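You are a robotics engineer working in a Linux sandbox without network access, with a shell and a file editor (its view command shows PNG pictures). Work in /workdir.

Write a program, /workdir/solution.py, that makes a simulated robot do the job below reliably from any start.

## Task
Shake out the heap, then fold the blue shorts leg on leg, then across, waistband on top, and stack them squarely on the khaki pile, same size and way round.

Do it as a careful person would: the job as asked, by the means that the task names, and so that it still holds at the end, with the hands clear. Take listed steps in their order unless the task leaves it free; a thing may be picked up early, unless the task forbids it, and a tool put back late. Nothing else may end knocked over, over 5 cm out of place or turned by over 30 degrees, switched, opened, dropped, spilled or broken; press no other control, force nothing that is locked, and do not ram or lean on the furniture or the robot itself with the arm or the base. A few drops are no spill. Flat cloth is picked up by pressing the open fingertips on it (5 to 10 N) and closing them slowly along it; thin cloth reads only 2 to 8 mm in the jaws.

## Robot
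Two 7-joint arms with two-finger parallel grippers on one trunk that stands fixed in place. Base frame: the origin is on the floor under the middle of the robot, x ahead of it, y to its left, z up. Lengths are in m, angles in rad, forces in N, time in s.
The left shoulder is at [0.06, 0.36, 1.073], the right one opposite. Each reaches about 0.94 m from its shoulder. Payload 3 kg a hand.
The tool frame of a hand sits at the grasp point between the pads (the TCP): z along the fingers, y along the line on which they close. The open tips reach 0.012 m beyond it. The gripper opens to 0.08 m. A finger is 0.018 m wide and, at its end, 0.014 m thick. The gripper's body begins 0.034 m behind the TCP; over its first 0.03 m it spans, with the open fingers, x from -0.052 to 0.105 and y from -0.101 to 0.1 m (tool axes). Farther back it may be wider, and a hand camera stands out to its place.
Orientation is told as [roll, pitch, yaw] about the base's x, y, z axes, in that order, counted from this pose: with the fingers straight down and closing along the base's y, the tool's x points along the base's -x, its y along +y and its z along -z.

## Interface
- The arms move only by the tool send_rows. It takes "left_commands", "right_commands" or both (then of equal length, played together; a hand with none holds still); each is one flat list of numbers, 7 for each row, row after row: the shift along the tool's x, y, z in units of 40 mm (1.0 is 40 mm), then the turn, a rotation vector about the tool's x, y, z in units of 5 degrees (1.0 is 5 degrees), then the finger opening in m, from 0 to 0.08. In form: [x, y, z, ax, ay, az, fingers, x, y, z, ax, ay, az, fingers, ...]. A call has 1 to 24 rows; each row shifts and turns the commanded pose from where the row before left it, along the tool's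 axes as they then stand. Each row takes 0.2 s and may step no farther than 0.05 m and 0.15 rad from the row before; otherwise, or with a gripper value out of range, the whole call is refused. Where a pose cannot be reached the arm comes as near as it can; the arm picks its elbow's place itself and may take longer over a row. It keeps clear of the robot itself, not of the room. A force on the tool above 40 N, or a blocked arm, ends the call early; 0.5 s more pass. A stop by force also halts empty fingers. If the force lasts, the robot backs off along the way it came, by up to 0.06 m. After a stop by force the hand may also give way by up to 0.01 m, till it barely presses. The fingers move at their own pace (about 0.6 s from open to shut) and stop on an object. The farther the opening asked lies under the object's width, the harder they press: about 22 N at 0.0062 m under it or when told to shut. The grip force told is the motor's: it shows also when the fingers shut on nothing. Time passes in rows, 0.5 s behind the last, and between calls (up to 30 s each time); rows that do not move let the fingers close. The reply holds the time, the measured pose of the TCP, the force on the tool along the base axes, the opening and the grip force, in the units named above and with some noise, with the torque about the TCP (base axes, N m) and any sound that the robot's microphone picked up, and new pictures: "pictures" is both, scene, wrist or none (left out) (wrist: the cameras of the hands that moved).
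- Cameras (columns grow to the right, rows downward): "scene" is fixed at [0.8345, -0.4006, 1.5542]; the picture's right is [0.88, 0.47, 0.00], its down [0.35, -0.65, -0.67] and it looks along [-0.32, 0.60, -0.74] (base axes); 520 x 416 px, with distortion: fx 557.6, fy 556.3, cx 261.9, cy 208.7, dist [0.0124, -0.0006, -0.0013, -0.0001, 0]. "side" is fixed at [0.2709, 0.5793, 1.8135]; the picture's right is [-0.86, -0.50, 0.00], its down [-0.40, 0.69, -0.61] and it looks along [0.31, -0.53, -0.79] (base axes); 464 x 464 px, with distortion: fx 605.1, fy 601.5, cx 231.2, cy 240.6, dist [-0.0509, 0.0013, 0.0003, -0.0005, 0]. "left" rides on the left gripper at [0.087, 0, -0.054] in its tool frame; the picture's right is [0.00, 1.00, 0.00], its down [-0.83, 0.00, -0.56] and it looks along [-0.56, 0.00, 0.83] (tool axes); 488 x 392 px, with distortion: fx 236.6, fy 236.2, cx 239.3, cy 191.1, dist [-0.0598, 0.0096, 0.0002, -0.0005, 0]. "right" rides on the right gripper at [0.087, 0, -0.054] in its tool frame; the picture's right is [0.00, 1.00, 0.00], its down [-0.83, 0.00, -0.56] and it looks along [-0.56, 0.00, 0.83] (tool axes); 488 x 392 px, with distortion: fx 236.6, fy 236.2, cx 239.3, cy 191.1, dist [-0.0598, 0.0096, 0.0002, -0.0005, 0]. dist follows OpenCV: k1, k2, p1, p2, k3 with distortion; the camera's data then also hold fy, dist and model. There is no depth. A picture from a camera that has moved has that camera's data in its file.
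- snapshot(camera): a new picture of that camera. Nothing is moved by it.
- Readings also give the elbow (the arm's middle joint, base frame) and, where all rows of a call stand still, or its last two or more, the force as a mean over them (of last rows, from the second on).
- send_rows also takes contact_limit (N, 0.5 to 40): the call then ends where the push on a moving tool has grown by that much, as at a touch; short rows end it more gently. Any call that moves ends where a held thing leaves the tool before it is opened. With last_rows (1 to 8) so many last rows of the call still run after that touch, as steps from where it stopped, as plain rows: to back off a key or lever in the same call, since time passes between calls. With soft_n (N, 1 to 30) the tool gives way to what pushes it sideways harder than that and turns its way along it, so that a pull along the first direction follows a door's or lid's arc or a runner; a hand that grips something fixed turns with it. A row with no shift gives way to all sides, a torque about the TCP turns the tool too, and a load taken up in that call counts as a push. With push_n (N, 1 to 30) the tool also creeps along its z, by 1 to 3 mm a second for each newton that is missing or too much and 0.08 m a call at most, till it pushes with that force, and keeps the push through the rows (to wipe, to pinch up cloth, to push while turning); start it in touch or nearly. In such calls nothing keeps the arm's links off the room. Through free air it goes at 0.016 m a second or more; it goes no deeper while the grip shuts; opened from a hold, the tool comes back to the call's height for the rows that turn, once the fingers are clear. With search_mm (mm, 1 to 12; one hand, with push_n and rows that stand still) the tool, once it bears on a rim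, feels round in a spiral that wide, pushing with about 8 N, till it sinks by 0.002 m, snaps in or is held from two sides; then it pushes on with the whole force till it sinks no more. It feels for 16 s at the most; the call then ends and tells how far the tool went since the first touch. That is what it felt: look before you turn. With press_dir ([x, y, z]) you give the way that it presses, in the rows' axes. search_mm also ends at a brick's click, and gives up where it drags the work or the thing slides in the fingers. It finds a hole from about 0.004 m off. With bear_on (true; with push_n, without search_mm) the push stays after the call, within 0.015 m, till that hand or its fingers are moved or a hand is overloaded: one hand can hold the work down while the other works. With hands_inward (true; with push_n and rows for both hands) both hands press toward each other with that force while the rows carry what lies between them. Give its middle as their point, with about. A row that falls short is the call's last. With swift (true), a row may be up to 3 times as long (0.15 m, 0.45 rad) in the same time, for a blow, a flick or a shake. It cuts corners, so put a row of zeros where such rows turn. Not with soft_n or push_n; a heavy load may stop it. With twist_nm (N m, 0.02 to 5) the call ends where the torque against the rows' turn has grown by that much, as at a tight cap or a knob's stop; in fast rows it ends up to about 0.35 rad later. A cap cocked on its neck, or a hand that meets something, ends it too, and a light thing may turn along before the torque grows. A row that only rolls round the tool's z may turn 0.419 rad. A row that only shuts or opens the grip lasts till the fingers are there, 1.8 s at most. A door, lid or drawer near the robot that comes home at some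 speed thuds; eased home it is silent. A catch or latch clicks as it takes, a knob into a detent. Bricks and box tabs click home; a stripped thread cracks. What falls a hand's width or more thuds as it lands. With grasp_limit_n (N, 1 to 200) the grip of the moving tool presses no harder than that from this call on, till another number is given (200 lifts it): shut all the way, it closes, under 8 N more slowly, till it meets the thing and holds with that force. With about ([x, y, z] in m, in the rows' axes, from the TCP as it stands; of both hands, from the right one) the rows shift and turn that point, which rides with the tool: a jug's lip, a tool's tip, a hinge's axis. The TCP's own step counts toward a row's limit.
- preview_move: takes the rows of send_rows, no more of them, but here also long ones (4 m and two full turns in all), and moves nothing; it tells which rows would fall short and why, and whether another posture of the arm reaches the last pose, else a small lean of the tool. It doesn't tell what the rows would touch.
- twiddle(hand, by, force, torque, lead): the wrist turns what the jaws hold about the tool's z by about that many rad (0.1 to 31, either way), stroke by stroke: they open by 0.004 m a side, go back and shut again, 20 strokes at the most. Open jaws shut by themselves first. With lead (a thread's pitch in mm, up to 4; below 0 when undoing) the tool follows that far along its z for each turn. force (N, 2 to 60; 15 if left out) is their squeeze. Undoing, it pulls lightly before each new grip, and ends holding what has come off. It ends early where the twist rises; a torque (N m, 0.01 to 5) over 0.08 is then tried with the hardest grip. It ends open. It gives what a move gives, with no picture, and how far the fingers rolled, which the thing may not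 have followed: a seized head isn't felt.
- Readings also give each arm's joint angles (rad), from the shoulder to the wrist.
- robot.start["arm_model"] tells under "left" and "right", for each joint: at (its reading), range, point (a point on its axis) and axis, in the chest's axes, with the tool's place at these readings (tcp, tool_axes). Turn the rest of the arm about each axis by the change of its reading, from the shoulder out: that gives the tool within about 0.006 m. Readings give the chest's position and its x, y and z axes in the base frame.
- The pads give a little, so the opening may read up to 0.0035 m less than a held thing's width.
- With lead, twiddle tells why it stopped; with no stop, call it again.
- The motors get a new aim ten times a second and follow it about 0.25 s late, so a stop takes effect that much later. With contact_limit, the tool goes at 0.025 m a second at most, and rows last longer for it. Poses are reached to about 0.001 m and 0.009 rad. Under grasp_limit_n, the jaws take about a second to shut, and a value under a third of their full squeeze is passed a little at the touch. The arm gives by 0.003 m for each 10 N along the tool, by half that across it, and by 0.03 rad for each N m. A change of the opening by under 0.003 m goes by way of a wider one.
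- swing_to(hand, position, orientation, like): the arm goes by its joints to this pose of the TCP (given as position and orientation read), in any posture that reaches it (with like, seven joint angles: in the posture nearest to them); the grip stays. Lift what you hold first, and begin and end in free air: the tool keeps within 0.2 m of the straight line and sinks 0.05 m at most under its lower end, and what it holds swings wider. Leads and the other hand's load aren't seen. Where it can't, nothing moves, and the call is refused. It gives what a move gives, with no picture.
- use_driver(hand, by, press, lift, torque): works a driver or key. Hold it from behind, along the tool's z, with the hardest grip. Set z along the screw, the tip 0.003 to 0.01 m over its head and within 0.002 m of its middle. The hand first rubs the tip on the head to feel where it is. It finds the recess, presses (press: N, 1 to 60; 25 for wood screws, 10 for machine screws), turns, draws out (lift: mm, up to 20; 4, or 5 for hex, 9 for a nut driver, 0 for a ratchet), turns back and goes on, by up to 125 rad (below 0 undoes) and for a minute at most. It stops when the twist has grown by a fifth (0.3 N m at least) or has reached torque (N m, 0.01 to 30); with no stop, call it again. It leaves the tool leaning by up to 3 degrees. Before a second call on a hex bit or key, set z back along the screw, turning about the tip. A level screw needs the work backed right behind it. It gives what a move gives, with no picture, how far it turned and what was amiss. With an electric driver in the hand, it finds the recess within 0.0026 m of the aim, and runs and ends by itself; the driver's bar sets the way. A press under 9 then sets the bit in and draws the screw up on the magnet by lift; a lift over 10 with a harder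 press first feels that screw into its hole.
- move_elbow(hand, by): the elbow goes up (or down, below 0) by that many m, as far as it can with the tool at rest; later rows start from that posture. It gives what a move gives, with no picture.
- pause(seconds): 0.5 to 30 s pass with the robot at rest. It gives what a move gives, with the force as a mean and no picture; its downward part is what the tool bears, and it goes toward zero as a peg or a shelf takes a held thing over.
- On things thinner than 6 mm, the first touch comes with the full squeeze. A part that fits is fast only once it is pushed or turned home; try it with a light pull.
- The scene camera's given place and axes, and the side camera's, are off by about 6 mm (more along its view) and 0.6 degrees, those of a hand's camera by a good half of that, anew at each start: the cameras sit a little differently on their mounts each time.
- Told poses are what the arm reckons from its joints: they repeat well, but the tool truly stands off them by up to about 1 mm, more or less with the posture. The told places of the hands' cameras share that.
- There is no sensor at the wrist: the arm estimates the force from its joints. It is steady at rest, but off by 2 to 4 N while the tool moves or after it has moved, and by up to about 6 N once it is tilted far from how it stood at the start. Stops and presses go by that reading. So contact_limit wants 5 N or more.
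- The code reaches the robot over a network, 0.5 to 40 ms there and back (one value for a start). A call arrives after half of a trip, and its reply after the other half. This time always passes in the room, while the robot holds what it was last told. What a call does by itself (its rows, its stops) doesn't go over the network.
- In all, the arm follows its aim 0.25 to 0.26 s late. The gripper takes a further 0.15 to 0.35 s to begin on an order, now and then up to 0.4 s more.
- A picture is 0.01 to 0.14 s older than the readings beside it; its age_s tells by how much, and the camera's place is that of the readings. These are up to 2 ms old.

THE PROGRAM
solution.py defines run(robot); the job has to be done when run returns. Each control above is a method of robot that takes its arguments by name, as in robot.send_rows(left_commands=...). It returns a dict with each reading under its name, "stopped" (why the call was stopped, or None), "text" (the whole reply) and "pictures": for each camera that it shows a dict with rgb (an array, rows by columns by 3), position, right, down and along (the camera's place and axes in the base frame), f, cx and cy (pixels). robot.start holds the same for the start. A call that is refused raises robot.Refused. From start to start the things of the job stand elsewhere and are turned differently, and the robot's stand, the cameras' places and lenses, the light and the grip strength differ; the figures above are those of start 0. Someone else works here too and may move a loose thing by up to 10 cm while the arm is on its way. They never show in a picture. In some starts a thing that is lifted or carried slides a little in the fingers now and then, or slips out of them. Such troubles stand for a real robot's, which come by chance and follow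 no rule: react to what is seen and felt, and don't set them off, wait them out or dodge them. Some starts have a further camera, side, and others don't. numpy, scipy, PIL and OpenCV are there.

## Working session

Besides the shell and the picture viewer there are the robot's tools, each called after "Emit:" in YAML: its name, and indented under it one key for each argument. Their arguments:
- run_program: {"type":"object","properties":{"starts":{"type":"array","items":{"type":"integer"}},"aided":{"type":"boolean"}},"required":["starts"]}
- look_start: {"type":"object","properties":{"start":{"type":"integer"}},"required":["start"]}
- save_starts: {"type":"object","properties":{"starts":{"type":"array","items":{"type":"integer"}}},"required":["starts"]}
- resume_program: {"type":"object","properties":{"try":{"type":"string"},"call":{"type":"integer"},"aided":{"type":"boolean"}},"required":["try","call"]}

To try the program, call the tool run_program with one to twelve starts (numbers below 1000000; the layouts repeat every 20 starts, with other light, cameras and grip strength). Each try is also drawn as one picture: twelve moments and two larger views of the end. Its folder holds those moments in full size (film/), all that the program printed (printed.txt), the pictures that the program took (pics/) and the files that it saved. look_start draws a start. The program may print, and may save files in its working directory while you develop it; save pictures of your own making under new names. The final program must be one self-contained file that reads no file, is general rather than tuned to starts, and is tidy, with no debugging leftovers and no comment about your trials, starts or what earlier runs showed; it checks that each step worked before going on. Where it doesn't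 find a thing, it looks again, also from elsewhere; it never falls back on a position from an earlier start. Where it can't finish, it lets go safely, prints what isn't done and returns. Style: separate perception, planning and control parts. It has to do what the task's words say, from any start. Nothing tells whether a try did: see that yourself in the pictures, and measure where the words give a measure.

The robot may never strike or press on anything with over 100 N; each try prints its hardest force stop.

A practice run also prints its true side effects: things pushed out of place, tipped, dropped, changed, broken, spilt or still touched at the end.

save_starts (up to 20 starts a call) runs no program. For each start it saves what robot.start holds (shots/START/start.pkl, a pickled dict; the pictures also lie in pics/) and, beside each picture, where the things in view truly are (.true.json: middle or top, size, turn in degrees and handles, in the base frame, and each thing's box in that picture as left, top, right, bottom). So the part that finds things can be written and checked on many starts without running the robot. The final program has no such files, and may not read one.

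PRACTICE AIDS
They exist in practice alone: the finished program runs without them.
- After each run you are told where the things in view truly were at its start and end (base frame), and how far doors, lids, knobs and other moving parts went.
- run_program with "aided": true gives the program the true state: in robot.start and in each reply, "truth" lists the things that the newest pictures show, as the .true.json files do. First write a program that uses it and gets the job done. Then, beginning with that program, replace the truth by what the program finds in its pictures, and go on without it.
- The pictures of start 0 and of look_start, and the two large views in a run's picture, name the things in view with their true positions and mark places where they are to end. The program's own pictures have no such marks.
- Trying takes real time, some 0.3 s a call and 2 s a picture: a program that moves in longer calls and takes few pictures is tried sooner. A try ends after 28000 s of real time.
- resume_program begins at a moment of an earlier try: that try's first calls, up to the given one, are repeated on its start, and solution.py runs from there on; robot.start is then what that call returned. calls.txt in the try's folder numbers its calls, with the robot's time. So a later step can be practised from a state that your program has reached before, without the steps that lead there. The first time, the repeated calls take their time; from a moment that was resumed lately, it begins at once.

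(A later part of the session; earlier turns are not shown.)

Emit:
look_start:
  start: 6

```text
clock: 0.0
left_position: [0.6222, 0.3111, 1.0536]
left_orientation: [0.0, 0.002, 0.002]
left_wrist_force: [0.0, 0.0, 0.0]
left_torque: [0.0, 0.0, 0.0]
left_finger_gap: 0.0799
left_finger_force: 0.0
left_joint angles: [0.094, 0.066, -0.007, 2.032, 0.002, 1.045, 0.087]
left_elbow: [0.163, 0.3511, 1.3828]
right_position: [0.6173, -0.2489, 1.0862]
right_orientation: [0.0, 0.001, 0.002]
right_wrist_force: [0.0, 0.0, 0.0]
right_torque: [0.0, 0.0, 0.0]
right_finger_gap: 0.0799
right_finger_force: 0.0
right_joint angles: [0.113, 0.051, 0.084, 1.967, -0.005, 1.126, 0.199]
right_elbow: [0.1572, -0.3418, 1.384]
chest position: [-0.0, 0.0001, 1.0729]
chest axes: [[1.0, 0.0004, 0.0], [-0.0004, 1.0, 0.0], [0.0, 0.0, 1.0]]
pictures: runs/002_start6/pics/000_scene.png, runs/002_start6/pics/000_right.png, runs/002_start6/pics/000_left.png, runs/002_start6/pics/000_side.png
```

View /workdir/runs/002_start6/pics/000_scene.png

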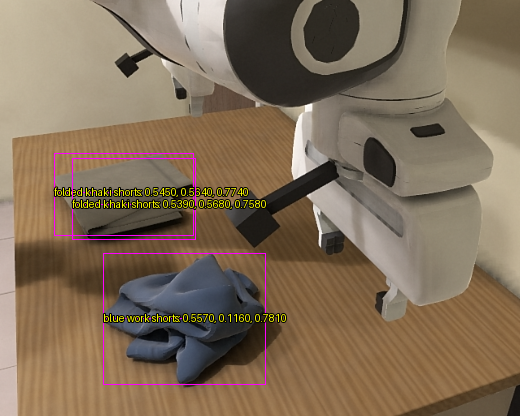

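View /workdir/shots/2/pics/000_side.png

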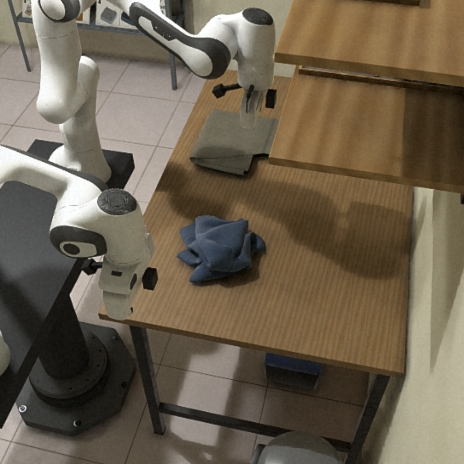

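```bash
cd /workdir; cat > tools/cam.py <<'E'
import pickle, numpy as np, cv2, json
def load(s): return pickle.load(open(f'/workdir/shots/{s}/start.pkl','rb'))
def loadpic(path):
    p=json.load(open(path.replace('.png','.json'))); p['rgb']=cv2.imread(path)[...,::-1].copy(); return p
def Kof(p): return np.array([[p['f'],0,p['cx']],[0,p.get('fy',p['f']),p['cy']],[0,0,1.]])
def Rof(p): return np.array([p['right'],p['down'],p['along']],float)
def proj(p,X):
    X=np.asarray(X,float); c=(X-np.array(p['position']))@Rof(p).T
    z=np.maximum(c[...,2],1e-6); x=c[...,0]/z; y=c[...,1]/z
    k1,k2,p1,p2,k3=p.get('dist',[0]*5); r=x*x+y*y; r=np.minimum(r,4)
    d=1+k1*r+k2*r*r+k3*r**3
    return np.stack([p['f']*(x*d+2*p1*x*y+p2*(r+2*x*x))+p['cx'],p.get('fy',p['f'])*(y*d+p1*(r+2*y*y)+2*p2*x*y)+p['cy']],-1)
def ray(p,uv):
    uv=np.asarray(uv,float).reshape(-1,1,2)
    n=cv2.undistortPoints(uv,Kof(p),np.array(p.get('dist',[0]*5),float)).reshape(-1,2)
    d=np.c_[n,np.ones(len(n))]@Rof(p); return d/np.linalg.norm(d,axis=1,keepdims=True)
def hit(p,uv,z):
    d=ray(p,uv); o=np.array(p['position']); return o+d*((z-o[2])/d[:,2:3])
def top(p,z=0.75,x0=0.2,x1=1.2,y0=-0.35,y1=1.2,res=0.002):
    xs=np.arange(x1,x0,-res); ys=np.arange(y1,y0,-res)
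    X,Y=np.meshgrid(xs,ys,indexing='ij'); uv=proj(p,np.stack([X,Y,np.full_like(X,z)],-1)).astype(np.float32)
    im=cv2.remap(p['rgb'],uv[...,0],uv[...,1],cv2.INTER_CUBIC)
    return im
def grid(im,x1=1.2,y1=1.2,res=0.002,step=0.1):
    im=im.copy()
    for x in np.arange(-1,2,step):
        r=int(round((x1-x)/res))
        if 0<=r<im.shape[0]: im[r,::4]=(255,255,0); cv2.putText(im,f'{x:.2f}',(0,r),0,0.35,(255,255,0))
    for y in np.arange(-1,2,step):
        c=int(round((y1-y)/res))
        if 0<=c<im.shape[1]: im[::4,c]=(255,255,0); cv2.putText(im,f'{y:.2f}',(c,10),0,0.35,(255,255,0))
    return im
def tri(rays):
    A=np.zeros((3,3));b=np.zeros(3)
    for o,d in rays:
        M=np.eye(3)-np.outer(d,d);A+=M;b+=M@np.array(o)
    return np.linalg.solve(A,b)
E
cd tools; python3 - <<'E'
from cam import *
ims=[grid(top(load(s)['pictures'][c])) for s,c in [(2,'side'),(4,'side'),(6,'scene'),(0,'left')]]
cv2.imwrite('../view/a.png',np.vstack([np.hstack(ims[:2]),np.hstack(ims[2:])])[...,::-1])
p0=load(0)['pictures']['scene'];p2=load(2)['pictures']['side']
print(tri([(p0['position'],ray(p0,[285,87])[0]),(p2['position'],ray(p2,[269,157])[0])]))
p9=load(9)['pictures']['scene']
print(tri([(p0['position'],ray(p0,[285,108])[0]),(p2['position'],ray(p2,[269,165])[0])]))
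for z in (1.5,1.55,1.6,1.65,1.7): print(hit(p2,[275,53],z))
E
```

```text
[ 0.72312922 -0.16231634  1.37044278]
[ 0.72514516 -0.16711403  1.35813413]
[[ 0.70305747 -0.03094903  1.5       ]]
[[ 0.7160311  -0.11474788  1.55      ]]
[[ 0.72900472 -0.19854672  1.6       ]]
[[ 0.74197835 -0.28234557  1.65      ]]
[[ 0.75495198 -0.36614441  1.7       ]]
```

View /workdir/view/a.png

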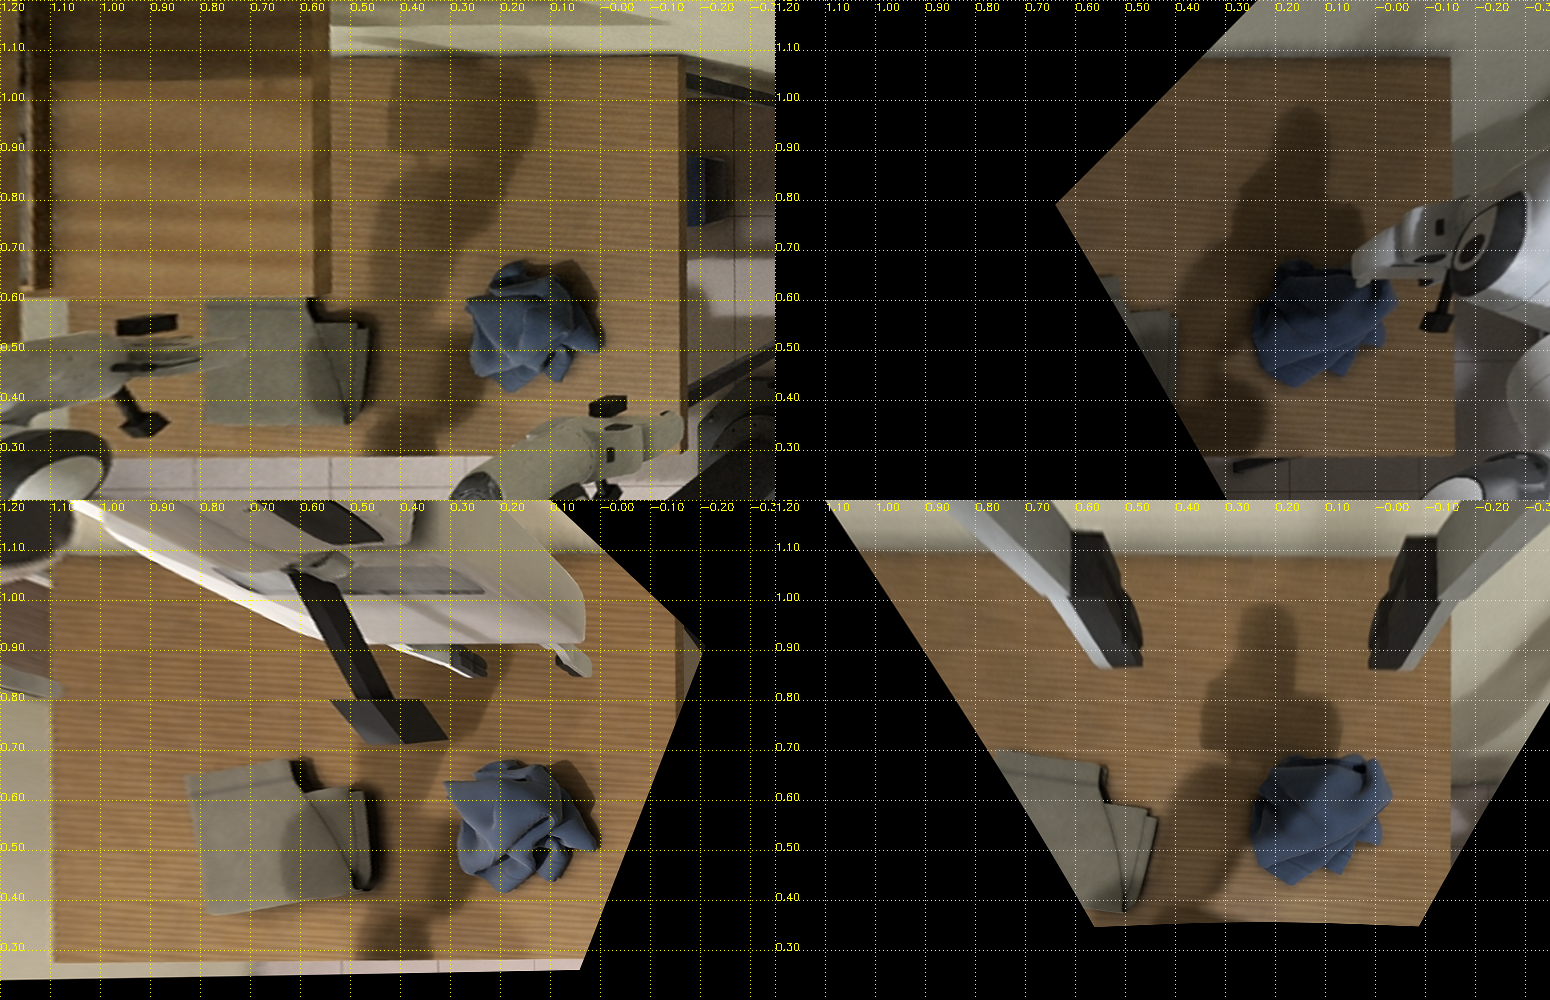

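```bash
cd /workdir; mkdir -p dev; cat > dev/base.py <<'E'
import numpy as np, cv2, time, pickle, json
from scipy.spatial.transform import Rotation as Rot
R0=np.diag([-1.,1.,-1.])
def rpy(r=0,p=0,y=0): return Rot.from_euler('xyz',[r,p,y]).as_matrix()@R0
def frame(z,y):
    z=np.array(z,float);z/=np.linalg.norm(z);y=np.array(y,float);y-=z*(y@z);y/=np.linalg.norm(y)
    return np.c_[np.cross(y,z),y,z]
class Bot:
    def __init__(s,robot):
        s.r=robot; s.last=robot.start; s.grip={h:(0.08 if robot.start[h+'_finger_gap']>0.03 else 0.) for h in('left','right')}; s.t0=time.time(); s.n=0
    def pose(s,h): return np.array(s.last[h+'_position']),rpy(*s.last[h+'_orientation'])
    def rows(s,h,way,n):
        p,R=s.pose(h); out=[]
        for (q,Q,g),k in zip(way,n):
            q=p if q is None else np.array(q,float); Q=R if Q is None else Q
            if g is None: g=s.grip[h]
            s.grip[h]=g
            rv=Rot.from_matrix(R.T@Q).as_rotvec()/k; d=(q-p)/k
            for i in range(k):
                out.append(list(R.T@d/0.04)+list(rv/np.radians(5))+[g]); R=R@Rot.from_rotvec(rv).as_matrix()
            p=q
        return out
    def go(s,left=None,right=None,step=0.045,turn=0.14,n=None,pictures=None,**kw):
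        W={h:(w if isinstance(w,list) else [w]) for h,w in(('left',left),('right',right)) if w is not None}
        W={h:[tuple(x)+(None,)*(3-len(x)) for x in w] for h,w in W.items()}
        m=len(next(iter(W.values()))); N=[1]*m
        for h,w in W.items():
            p,R=s.pose(h)
            for i,(q,Q,g) in enumerate(w):
                q=p if q is None else np.array(q,float); Q=R if Q is None else Q
                N[i]=max(N[i],int(np.ceil(np.linalg.norm(q-p)/step)),int(np.ceil(Rot.from_matrix(R.T@Q).magnitude()/turn)));p,R=q,Q
        if n is not None: N=[max(a,b) for a,b in zip(N,n if isinstance(n,list) else [n]*m)]
        RW={h:s.rows(h,w,N) for h,w in W.items()}; T=sum(N)
        for i in range(0,T,24):
            a={h+'_commands':[float(v) for r in rw[i:i+24] for v in r] for h,rw in RW.items()}
            if pictures and i+24>=T: a['pictures']=pictures
            s.call('send_rows',**a,**kw)
            if s.last['stopped']: break
        return s.last
    def call(s,name,**kw):
        t=time.time(); o=getattr(s.r,name)(**kw); s.n+=1
        if 'left_position' in o: s.last=o
        L=s.last
        print(f"#{s.n} {name} real {time.time()-t:.1f} clock {L['clock']} L{L['left_position']} g{L['left_finger_gap']} F{L['left_wrist_force']} R{L['right_position']} g{L['right_finger_gap']} F{L['right_wrist_force']} stop={o.get('stopped')}")
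        for l in o['text'].split('\n'):
            if not l.startswith(('left_','right_','chest','clock')): print('    |',l[:400])
        return o
    def snap(s,cam):
        o=s.call('snapshot',camera=cam); return o['pictures'][cam]
    def truth(s,o=None):
        for t in (o or s.last).get('truth',[]): print('   T',{k:v for k,v in t.items() if k not in('box',)})
E
cat > solution.py <<'E'
import sys,os
sys.path.insert(0,'/workdir/dev')
from base import *
def run(robot):
    print(os.getcwd(), os.cpu_count())
    b=Bot(robot); b.truth()
    look=rpy(0,np.radians(34),0)
    b.go(left=([0.45,0.57,1.10],look),right=([0.45,-0.1,1.15],look),pictures='both'); b.truth()
    b.go(left=([0.45,0.57,0.95],look),pictures='wrist'); b.truth()
    b.go(left=([0.45,0.5,1.15],rpy()),right=([0.55,0.11,0.92],rpy()),pictures='wrist')
    b.go(right=([0.55,0.11,0.80],rpy()),pictures='wrist')
    b.go(right=(None,None,0.0),n=4,pictures='wrist')
    b.go(right=([0.5,0.1,1.1],rpy()),pictures='both'); b.truth()
    b.go(right=([0.45,0.0,1.35],rpy()),left=([0.45,0.5,1.1],frame([0,-1,-0.3],[1,0,0])),pictures='both'); b.truth()
    print(b.last['text'])
E
```

```text
(no output)
```

Emit:
run_program:
  starts: [0]
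  aided: true

```text
start 0: the program ran to its end; ended at 16 s after 7 calls; force stops 0; side effects: shorts is still touched; picture: runs/003_start0/film.png
truly, at the start (base frame, m): blue work shorts middle [0.557, 0.116, 0.781], its own corners (two of the hem, then the upper outer ends) [[0.603, 0.096, 0.752], [0.589, 0.225, 0.751], [0.473, 0.234, 0.755], [0.458, 0.078, 0.752]], the middle of its top edge [0.53, 0.191, 0.751], 19% lying open
truly, at the end (base frame, m): blue work shorts middle [0.468, -0.01, 1.161], its own corners (two of the hem, then the upper outer ends) [[0.439, -0.102, 0.911], [0.491, 0.042, 1.187], [0.506, 0.044, 1.139], [0.521, 0.03, 0.957]], the middle of its top edge [0.467, 0.035, 1.085], 10% lying open; folded khaki shorts middle [0.524, 0.584, 0.774], turned -98.0 degrees; folded khaki shorts middle [0.518, 0.592, 0.758], turned -100.0 degrees
ool's z of: [1.222, -4.887]
   T {'name': 'blue work shorts', 'centre': [0.525, 0.097, 0.924], 'corners': [[0.415, 0.12, 0.939], [0.51, -0.012, 0.751], [0.62, 0.079, 0.754], [0.521, 0.174, 1.051]], 'top_z': 1.122, 'own_corners': [[0.605, 0.095, 0.752], [0.55, 0.147, 0.94], [0.498, 0.157, 0.908], [0.453, 0.077, 0.752]], 'lies_open': 0.11, 'neck': [0.443, 0.114, 0.86]}
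   T {'name': 'folded khaki shorts', 'centre': [0.524, 0.584, 0.774], 'size': [0.317, 0.278, 0.016], 'yaw': -98.0, 'tilt': 0, 'foot_top_z': [0.766, 0.782]}
   T {'name': 'folded khaki shorts', 'centre': [0.518, 0.592, 0.758], 'size': [0.317, 0.278, 0.016], 'yaw': -100.0, 'tilt': 0, 'foot_top_z': [0.747, 0.768]}
#7 send_rows real 20.8 clock 16.0 L[0.4505, 0.5004, 1.1001] g0.0799 F[-0.5, 2.3, 0.5] R[0.4506, 0.0002, 1.3498] g0.0076 F[0.9, 1.1, 0.3] stop=None
    | left joints allow a turn about the tool's z of: [2.269, -4.363]
    | right joints allow a turn about the tool's z of: [1.222, -4.363]
   T {'name': 'blue work shorts', 'centre': [0.468, -0.01, 1.161], 'corners': [[0.376, 0.056, 1.237], [0.427, -0.11, 0.918], [0.563, -0.028, 1.071], [0.532, 0.054, 1.26]], 'top_z': 1.374, 'own_corners': [[0.439, -0.104, 0.911], [0.491, 0.042, 1.187], [0.506, 0.044, 1.139], [0.521, 0.03, 0.957]], 'lies_open': 0.1, 'neck': [0.466, 0.035, 1.085]}
   T {'name': 'folded khaki shorts', 'centre': [0.524, 0.584, 0.774], 'size': [0.317, 0.278, 0.016], 'yaw': -98.0, 'tilt': 0, 'foot_top_z': [0.766, 0.782]}
   T {'name': 'folded khaki shorts', 'centre': [0.518, 0.592, 0.758], 'size': [0.317, 0.278, 0.016], 'yaw': -100.0, 'tilt': 0, 'foot_top_z': [0.747, 0.768]}
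clock: 16.0
left_position: [0.4505, 0.5004, 1.1001]
left_orientation: [-0.007, -1.283, -1.564]
left_wrist_force: [-0.5, 2.3, 0.5]
left_torque: [0.08, -0.05, -0.12]
left_finger_gap: 0.0799
left_finger_force: 0.1
left_joint angles: [0.998, -0.452, -1.637, 2.175, 0.606, 1.686, -2.206]
left_elbow: [0.0521, 0.5248, 1.3549]
right_position: [0.4506, 0.0002, 1.3498]
right_orientation: [0.0, 0.001, 0.0]
right_wrist_force: [0.9, 1.1, 0.3]
right_torque: [-0.17, -0.03, -0.05]
right_finger_gap: 0.0076
right_finger_force: 18.1
right_joint angles: [0.497, 0.023, 0.251, 1.311, -0.003, 1.81, 0.747]
right_elbow: [0.1269, -0.3, 1.387]
left joints allow a turn about the tool's z of: [2.269, -4.363]
right joints allow a turn about the tool's z of: [1.222, -4.363]
chest position: [0.0, -0.0001, 1.0729]
chest axes: [[1.0, -0.0001, 0.0], [0.0001, 1.0, -0.0002], [0.0, 0.0002, 1.0]]
```

```bash
cd /workdir; ls -R runs/003_start0 | head -60; grep -v '^   T\|joints allow' runs/003_start0/printed.txt | head -14; cat runs/003_start0/calls.txt | cut -c1-200
```

```text
runs/003_start0:
calls.txt
film
film.png
pics
printed.txt
solution.py

runs/003_start0/film:
00_0s.png
01_0s.png
02_2s.png
03_2s.png
04_10s.png
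05_10s.png
06_13s.png
07_13s.png
08_16s.png
09_16s.png
10_16s.png
11_16s.png

runs/003_start0/pics:
000_left.json
000_left.png
000_right.json
000_right.png
000_scene.json
000_scene.png
000_side.json
000_side.png
001_left.json
001_left.png
001_right.json
001_right.png
001_scene.json
001_scene.png
002_left.json
002_left.png
003_left.json
003_left.png
003_right.json
003_right.png
004_right.json
004_right.png
005_right.json
005_right.png
007_right.json
007_right.png
007_scene.json
007_scene.png
008_left.json
008_left.png
008_right.json
008_right.png
008_scene.json
008_scene.png
/workdir/runs/003_start0 2
#1 send_rows real 3.1 clock 2.1 L[0.4493, 0.5697, 1.1012] g0.0799 F[1.3, -1.4, -0.1] R[0.4492, -0.1004, 1.1503] g0.0799 F[-0.2, -0.9, 0.0] stop=None
#2 send_rows real 1.4 clock 3.5 L[0.4501, 0.5705, 0.9495] g0.0799 F[0.4, -0.7, 0.7] R[0.4496, -0.1001, 1.1503] g0.0799 F[-0.1, -0.4, 0.3] stop=None
#3 send_rows real 2.8 clock 6.0 L[0.4502, 0.4993, 1.1493] g0.0799 F[0.5, -0.6, 0.0] R[0.5507, 0.1106, 0.9206] g0.0799 F[0.0, -0.3, 1.3] stop=None
#4 send_rows real 5.2 clock 7.1 L[0.4497, 0.4996, 1.1495] g0.0799 F[-0.9, -1.6, 0.5] R[0.5508, 0.1104, 0.8017] g0.0799 F[-3.6, 0.0, 5.7] stop=None
#5 send_rows real 25.3 clock 10.5 L[0.4498, 0.4997, 1.1494] g0.0799 F[-0.4, -0.6, 0.9] R[0.5505, 0.1106, 0.802] g0.0086 F[-2.2, 0.0, 5.9] stop=None
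#6 send_rows real 13.8 clock 12.5 L[0.4499, 0.4995, 1.1494] g0.0799 F[1.0, -0.9, -0.4] R[0.5001, 0.0999, 1.0978] g0.0076 F[-0.1, -2.6, -1.1] stop=None
#7 send_rows real 20.8 clock 16.0 L[0.4505, 0.5004, 1.1001] g0.0799 F[-0.5, 2.3, 0.5] R[0.4506, 0.0002, 1.3498] g0.0076 F[0.9, 1.1, 0.3] stop=None
clock: 16.0
left_position: [0.4505, 0.5004, 1.1001]
left_orientation: [-0.007, -1.283, -1.564]
left_wrist_force: [-0.5, 2.3, 0.5]
left_torque: [0.08, -0.05, -0.12]
left_finger_gap: 0.0799
1 2.1 s send_rows
2 3.5 s send_rows
3 6.0 s send_rows
4 7.1 s send_rows
5 10.5 s send_rows
6 12.5 s send_rows
7 16.0 s send_rows
```

View /workdir/runs/003_start0/film.png

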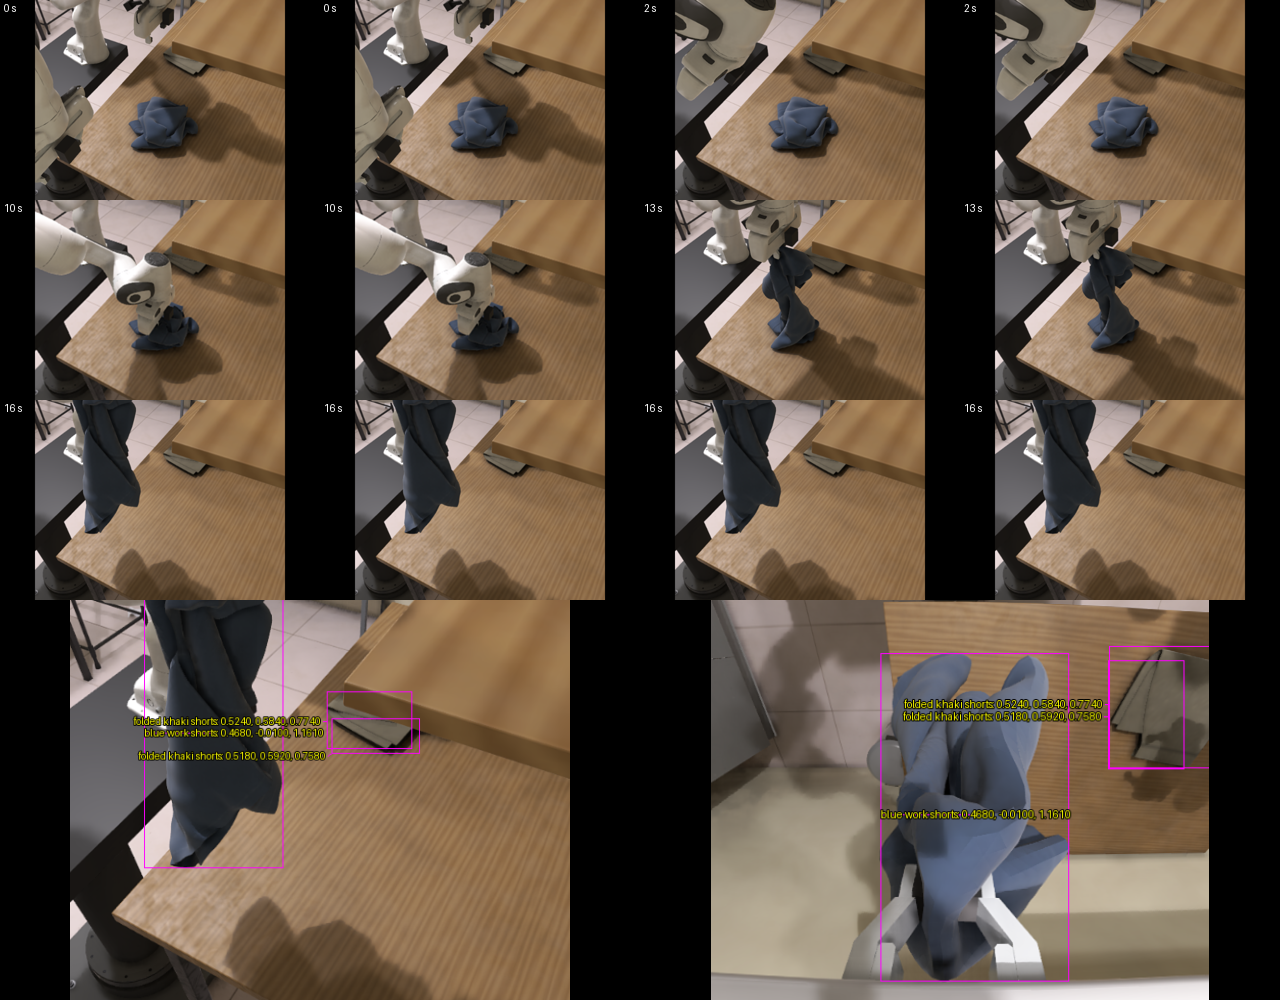

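```bash
cd /workdir/tools; cat > m.py <<'E'
import sys,cv2,numpy as np,glob,os
def mont(files,out,cols=3,w=488,h=392):
    ims=[]
    for f in files:
        im=cv2.imread(f) if isinstance(f,str) else f
        s=min(w/im.shape[1],h/im.shape[0]); im=cv2.resize(im,None,fx=s,fy=s,interpolation=cv2.INTER_AREA if s<1 else cv2.INTER_CUBIC)
        c=np.zeros((h,w,3),np.uint8); c[:im.shape[0],:im.shape[1]]=im[:h,:w]
        if isinstance(f,str): cv2.putText(c,os.path.basename(f)[:-4],(3,14),0,0.5,(0,255,255),1)
        ims.append(c)
    while len(ims)%cols: ims.append(np.zeros((h,w,3),np.uint8))
    cv2.imwrite(out,np.vstack([np.hstack(ims[i:i+cols]) for i in range(0,len(ims),cols)]))
if __name__=='__main__':
    cols=int(sys.argv[1]); w=int(sys.argv[2]); mont(sys.argv[3:],'/workdir/view/a.png',cols,w,int(w*0.8))
E
P=../runs/003_start0/pics; python3 - <<E
from cam import *
from m import mont
p=loadpic('$P/001_left.png')
t=grid(top(p,0.782,0.33,0.73,0.35,0.85,0.0007),0.73,0.85,0.0007,0.05)[...,::-1]
mont(['$P/001_left.png',t,'$P/001_right.png','$P/008_left.png'],'../view/a.png',2,720,576)
E
```

```text
(no output)
```

View /workdir/view/a.png

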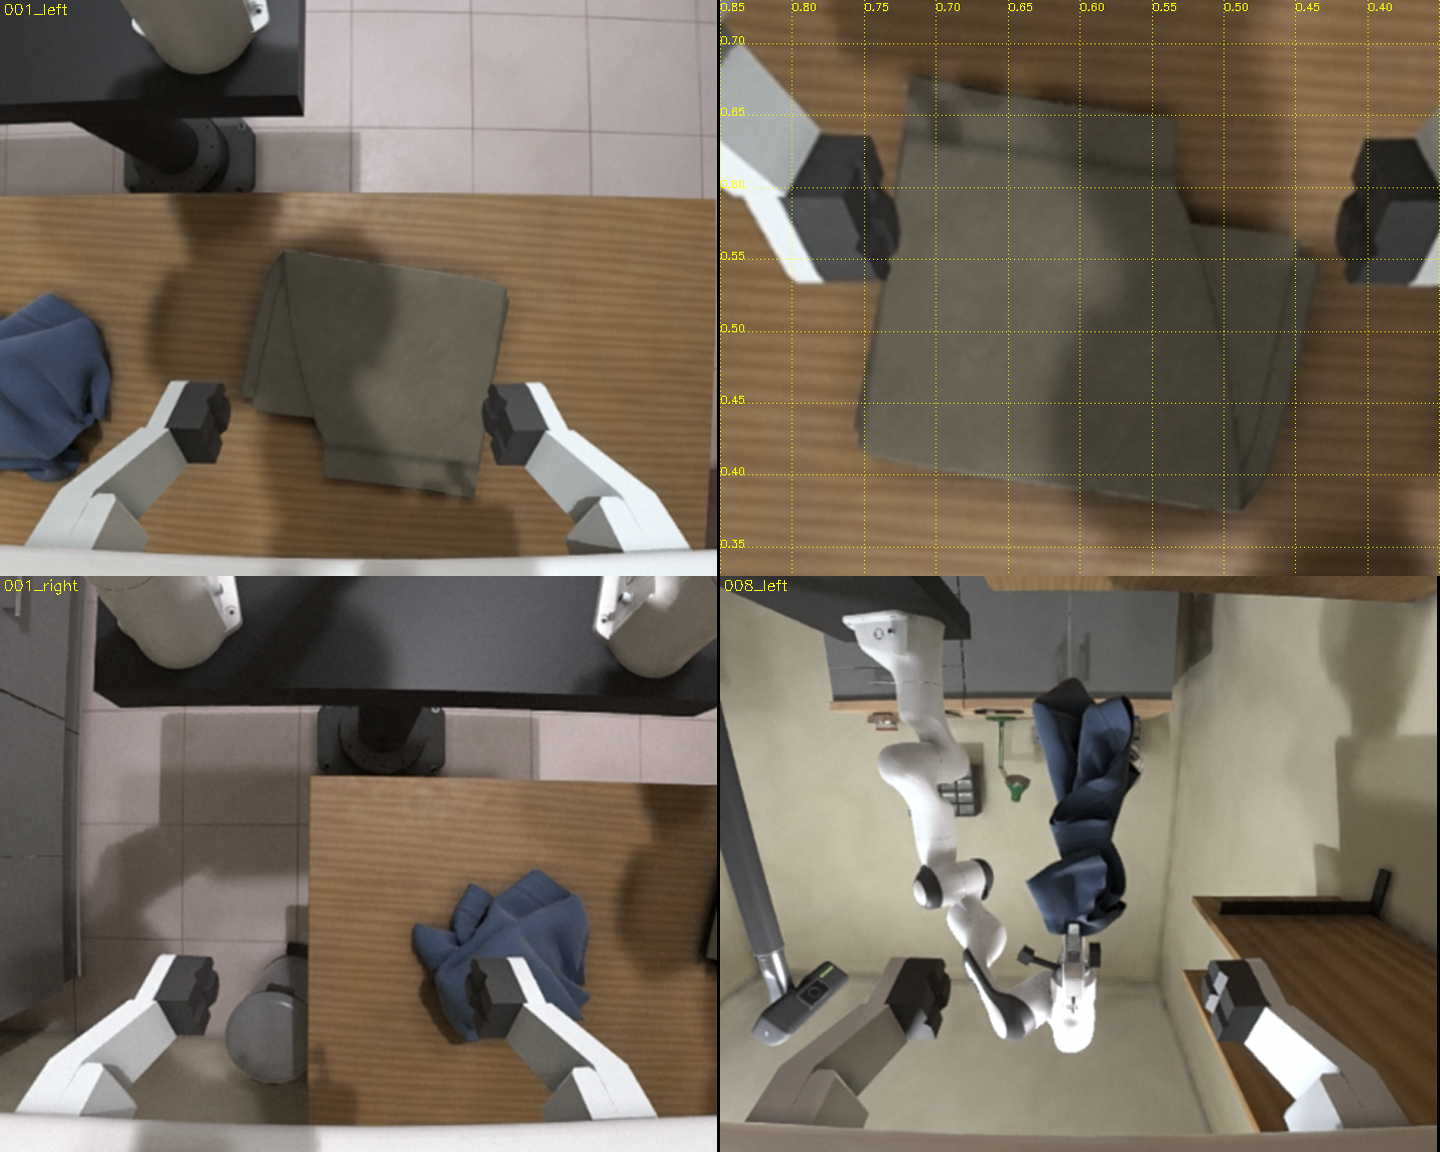

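```bash
cd /workdir; cat > tools/kin.py <<'E'
import numpy as np,pickle,sys
sys.path.insert(0,'/workdir/dev')
from base import rpy,frame
from scipy.spatial.transform import Rotation as Rot
from scipy.optimize import least_squares
S=pickle.load(open('/workdir/shots/0/start.pkl','rb')); M=S['arm_model']; C=np.array(S['chest position'])
def rod(a,t):
    K=np.array([[0,-a[2],a[1]],[a[2],0,-a[0]],[-a[1],a[0],0]]); return np.eye(3)+np.sin(t)*K+(1-np.cos(t))*K@K
def fk(h,q,pts=False):
    m=M[h];R=np.eye(3);t=np.zeros(3);P=[];A=[]
    for i in range(7):
        a=np.array(m['axis'][i]);a/=np.linalg.norm(a);p=np.array(m['point'][i]);P.append(R@p+t+C);A.append(R@a)
        r=rod(a,q[i]-m['at'][i]);t=R@(p-r@p)+t;R=R@r
    p=R@np.array(m['tcp'])+t+C;T=R@np.array(m['tool_axes']).T
    return (p,T,np.array(P),np.array(A)) if pts else (p,T)
def ik(h,p,R,q0=None):
    m=M[h];lo,hi=np.array(m['range']).T;q0=np.array(m['at'] if q0 is None else q0)
    def f(q):
        a,T=fk(h,q);return np.r_[a-p,0.3*Rot.from_matrix(T@R.T).as_rotvec(),0.002*(q-q0)]
    s=least_squares(f,np.clip(q0,lo+.031,hi-.031),bounds=(lo+.03,hi-.03),max_nfev=60)
    return s.x,np.linalg.norm(s.fun[:3]),np.linalg.norm(s.fun[3:6])/0.3
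E
cd tools; python3 - <<'E'
from kin import *
for h,ys in(('right',np.arange(-0.1,0.56,0.05)),('left',np.arange(-0.2,0.5,0.1))):
  for tilt in (0,30,60):
    print(h,'tilt',tilt,'max x at z=.765 for y',np.round(ys,2))
    row=[]
    for y in ys:
        best=0
        lo,hi=0.25,1.1
        for _ in range(6):
            x=(lo+hi)/2
            d=np.array([x-0.06,y-(0.36 if h=='left' else -0.36),0]);d/=np.linalg.norm(d)
            t=np.radians(tilt);R=frame(d*np.sin(t)+[0,0,-np.cos(t)],[-d[1],d[0],0])
            q,e,a=ik(h,np.array([x,y,0.765]),R)
            if e<0.002 and a<0.02: lo=x
            else: hi=x
        row.append(round(lo,2))
    print(row)
E
```

```text
right tilt 0 max x at z=.765 for y [-0.1  -0.05  0.    0.05  0.1   0.15  0.2   0.25  0.3   0.35  0.4   0.45
  0.5   0.55]
[0.81, 0.79, 0.77, 0.74, 0.71, 0.68, 0.64, 0.57, 0.52, 0.42, 0.32, 0.25, 0.25, 0.25]
right tilt 30 max x at z=.765 for y [-0.1  -0.05  0.    0.05  0.1   0.15  0.2   0.25  0.3   0.35  0.4   0.45
  0.5   0.55]
[0.9, 0.87, 0.86, 0.83, 0.81, 0.77, 0.73, 0.69, 0.64, 0.57, 0.5, 0.4, 0.25, 0.25]
right tilt 60 max x at z=.765 for y [-0.1  -0.05  0.    0.05  0.1   0.15  0.2   0.25  0.3   0.35  0.4   0.45
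  0.5   0.55]
[0.25, 0.25, 0.25, 0.25, 0.25, 0.25, 0.74, 0.7, 0.25, 0.58, 0.52, 0.41, 0.28, 0.25]
left tilt 0 max x at z=.765 for y [-0.2 -0.1  0.   0.1  0.2  0.3  0.4]
[0.64, 0.71, 0.77, 0.81, 0.83, 0.85, 0.86]
left tilt 30 max x at z=.765 for y [-0.2 -0.1  0.   0.1  0.2  0.3  0.4]
[0.73, 0.81, 0.86, 0.9, 0.91, 0.93, 0.93]
left tilt 60 max x at z=.765 for y [-0.2 -0.1  0.   0.1  0.2  0.3  0.4]
[0.74, 0.25, 0.25, 0.25, 0.25, 0.25, 0.25]
```

```bash
cd /workdir; cat >> dev/base.py <<'E'

import sys; sys.path.insert(0,'/workdir/tools')
from cam import proj,ray,hit,tri
TZ=0.75
SH={'left':np.array([0.06,0.36,1.073]),'right':np.array([0.06,-0.36,1.073])}
def other(h): return 'left' if h=='right' else 'right'
def blue(rgb):
    f=cv2.GaussianBlur(rgb.astype(np.float32),(0,0),0.8)
    return ((f[...,2]-f[...,0])/(f[...,2]+f[...,0]+10)>0.05)
def outward(h,p,tilt,yaw=0):
    d=np.array(p,float)-SH[h]; a=np.arctan2(d[1],d[0]); ax=np.array([np.sin(a),-np.cos(a),0])
    return Rot.from_rotvec(ax*np.radians(tilt)).as_matrix()@rpy(0,0,yaw)
def table_pts(p,z=TZ+0.005,box=(0.28,1.05,-0.16,0.7)):
    m=blue(p['rgb']).astype(np.uint8); m=cv2.morphologyEx(m,cv2.MORPH_OPEN,np.ones((3,3),np.uint8))
    n,l,st,_=cv2.connectedComponentsWithStats(m); best=None
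    for k in range(1,n):
        v,u=np.nonzero(l==k); X=hit(p,np.c_[u,v],z)
        ok=(X[:,0]>box[0])&(X[:,0]<box[1])&(X[:,1]>box[2])&(X[:,1]<box[3])
        if best is None or ok.sum()>len(best): best=X[ok]
    return best
def pinch(b,h,xy,yaw,tilt=0,n=4,push=7,z=TZ+0.018,pictures=None,opening=0.08):
    p=np.array([xy[0],xy[1],z]); R=outward(h,p,tilt,yaw)
    b.go(**{h:[(p+[0,0,0.08],R,opening),(p,R,opening)]},n=[1,3])
    rows=[]
    for g in [opening]*3+list(np.linspace(opening,0,n+1)[1:])+[0]: rows+= [0,0,0,0,0,0,float(g)]
    b.grip[h]=0.
    return b.call('send_rows',**{h+'_commands':rows},push_n=push,**({'pictures':pictures} if pictures else {}))
def nearyaw(a,ref=0): return (a-ref+np.pi/2)%np.pi-np.pi/2+ref
E
cat > solution.py <<'E'
import sys,os
sys.path.insert(0,'/workdir/dev')
from base import *
def tip(p,d):
    X=table_pts(p); s=X[:,:2]@d; t=X[s>s.max()-0.004].mean(0)[:2]
    near=X[np.linalg.norm(X[:,:2]-t,axis=1)<0.06][:,:2].mean(0); u=(t-near)/np.linalg.norm(t-near)
    print('tip',t,u); return t,u
def run(robot):
    b=Bot(robot); b.truth()
    c=np.array(robot.start['truth'][0]['centre'])
    b.go(left=([0.42,0.48,1.1],rpy()),right=[([c[0],c[1],0.95],rpy()),([c[0],c[1],0.81],rpy())]) if False else None
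    b.go(left=[([0.42,0.48,1.1],rpy())]*2,right=[([c[0],c[1],0.95],rpy()),([c[0],c[1],0.81],rpy())])
    b.go(right=(None,None,0.0),n=1)
    b.go(right=([0.5,0.15,1.33],outward('right',[.5,.15,1],20)),pictures='both'); b.truth()
    sh=[]
    for i in range(3): sh+=[([0.5,0.15,1.25],None),([0.5,0.15,1.37],None)]
    b.go(right=sh,step=0.14,swift=True,pictures='both'); b.truth()
    b.go(right=[([0.5,0.22,1.25],outward('right',[.5,.15,1],20)),([0.5,-0.15,0.98],rpy())],left=[([0.42,0.48,1.1],rpy()),([0.42,0.3,1.05],rpy())],pictures='both'); b.truth()
    t,u=tip(b.last['pictures']['left'],np.array([0,1.]))
    pinch(b,'left',t-u*0.02,nearyaw(np.arctan2(u[1],u[0]),0.8),pictures='both')
    b.go(left=([0.5,0.3,1.2],rpy()),right=([0.5,-0.05,1.0],rpy()))
    b.go(right=(None,None,0.08),n=1)
    b.go(left=([0.48,0.1,1.55],outward('left',[.48,.1,1],60)),right=([0.42,-0.3,1.1],rpy()),pictures='both'); b.truth()
    b.go(left=[([0.5,0.0,1.45],outward('left',[.48,.1,1],45)),([0.5,0.40,1.15],rpy())],right=[([0.42,-0.3,1.1],rpy()),([0.42,-0.1,1.05],rpy())],pictures='both'); b.truth()
    t,u=tip(b.last['pictures']['right'],np.array([0,-1.]))
    pinch(b,'right',t-u*0.02,nearyaw(np.arctan2(u[1],u[0]),-0.8),pictures='both')
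    b.go(left=([0.5,0.38,1.25],rpy()),right=([0.5,-0.2,1.25],rpy()),pictures='both'); b.truth()
    b.snap('side')
    b.go(left=([0.5,0.44,1.25],rpy()),right=([0.5,-0.26,1.25],rpy()),contact_limit=6,pictures='both'); b.truth()
    b.snap('side')
E
```

```text
(no output)
```

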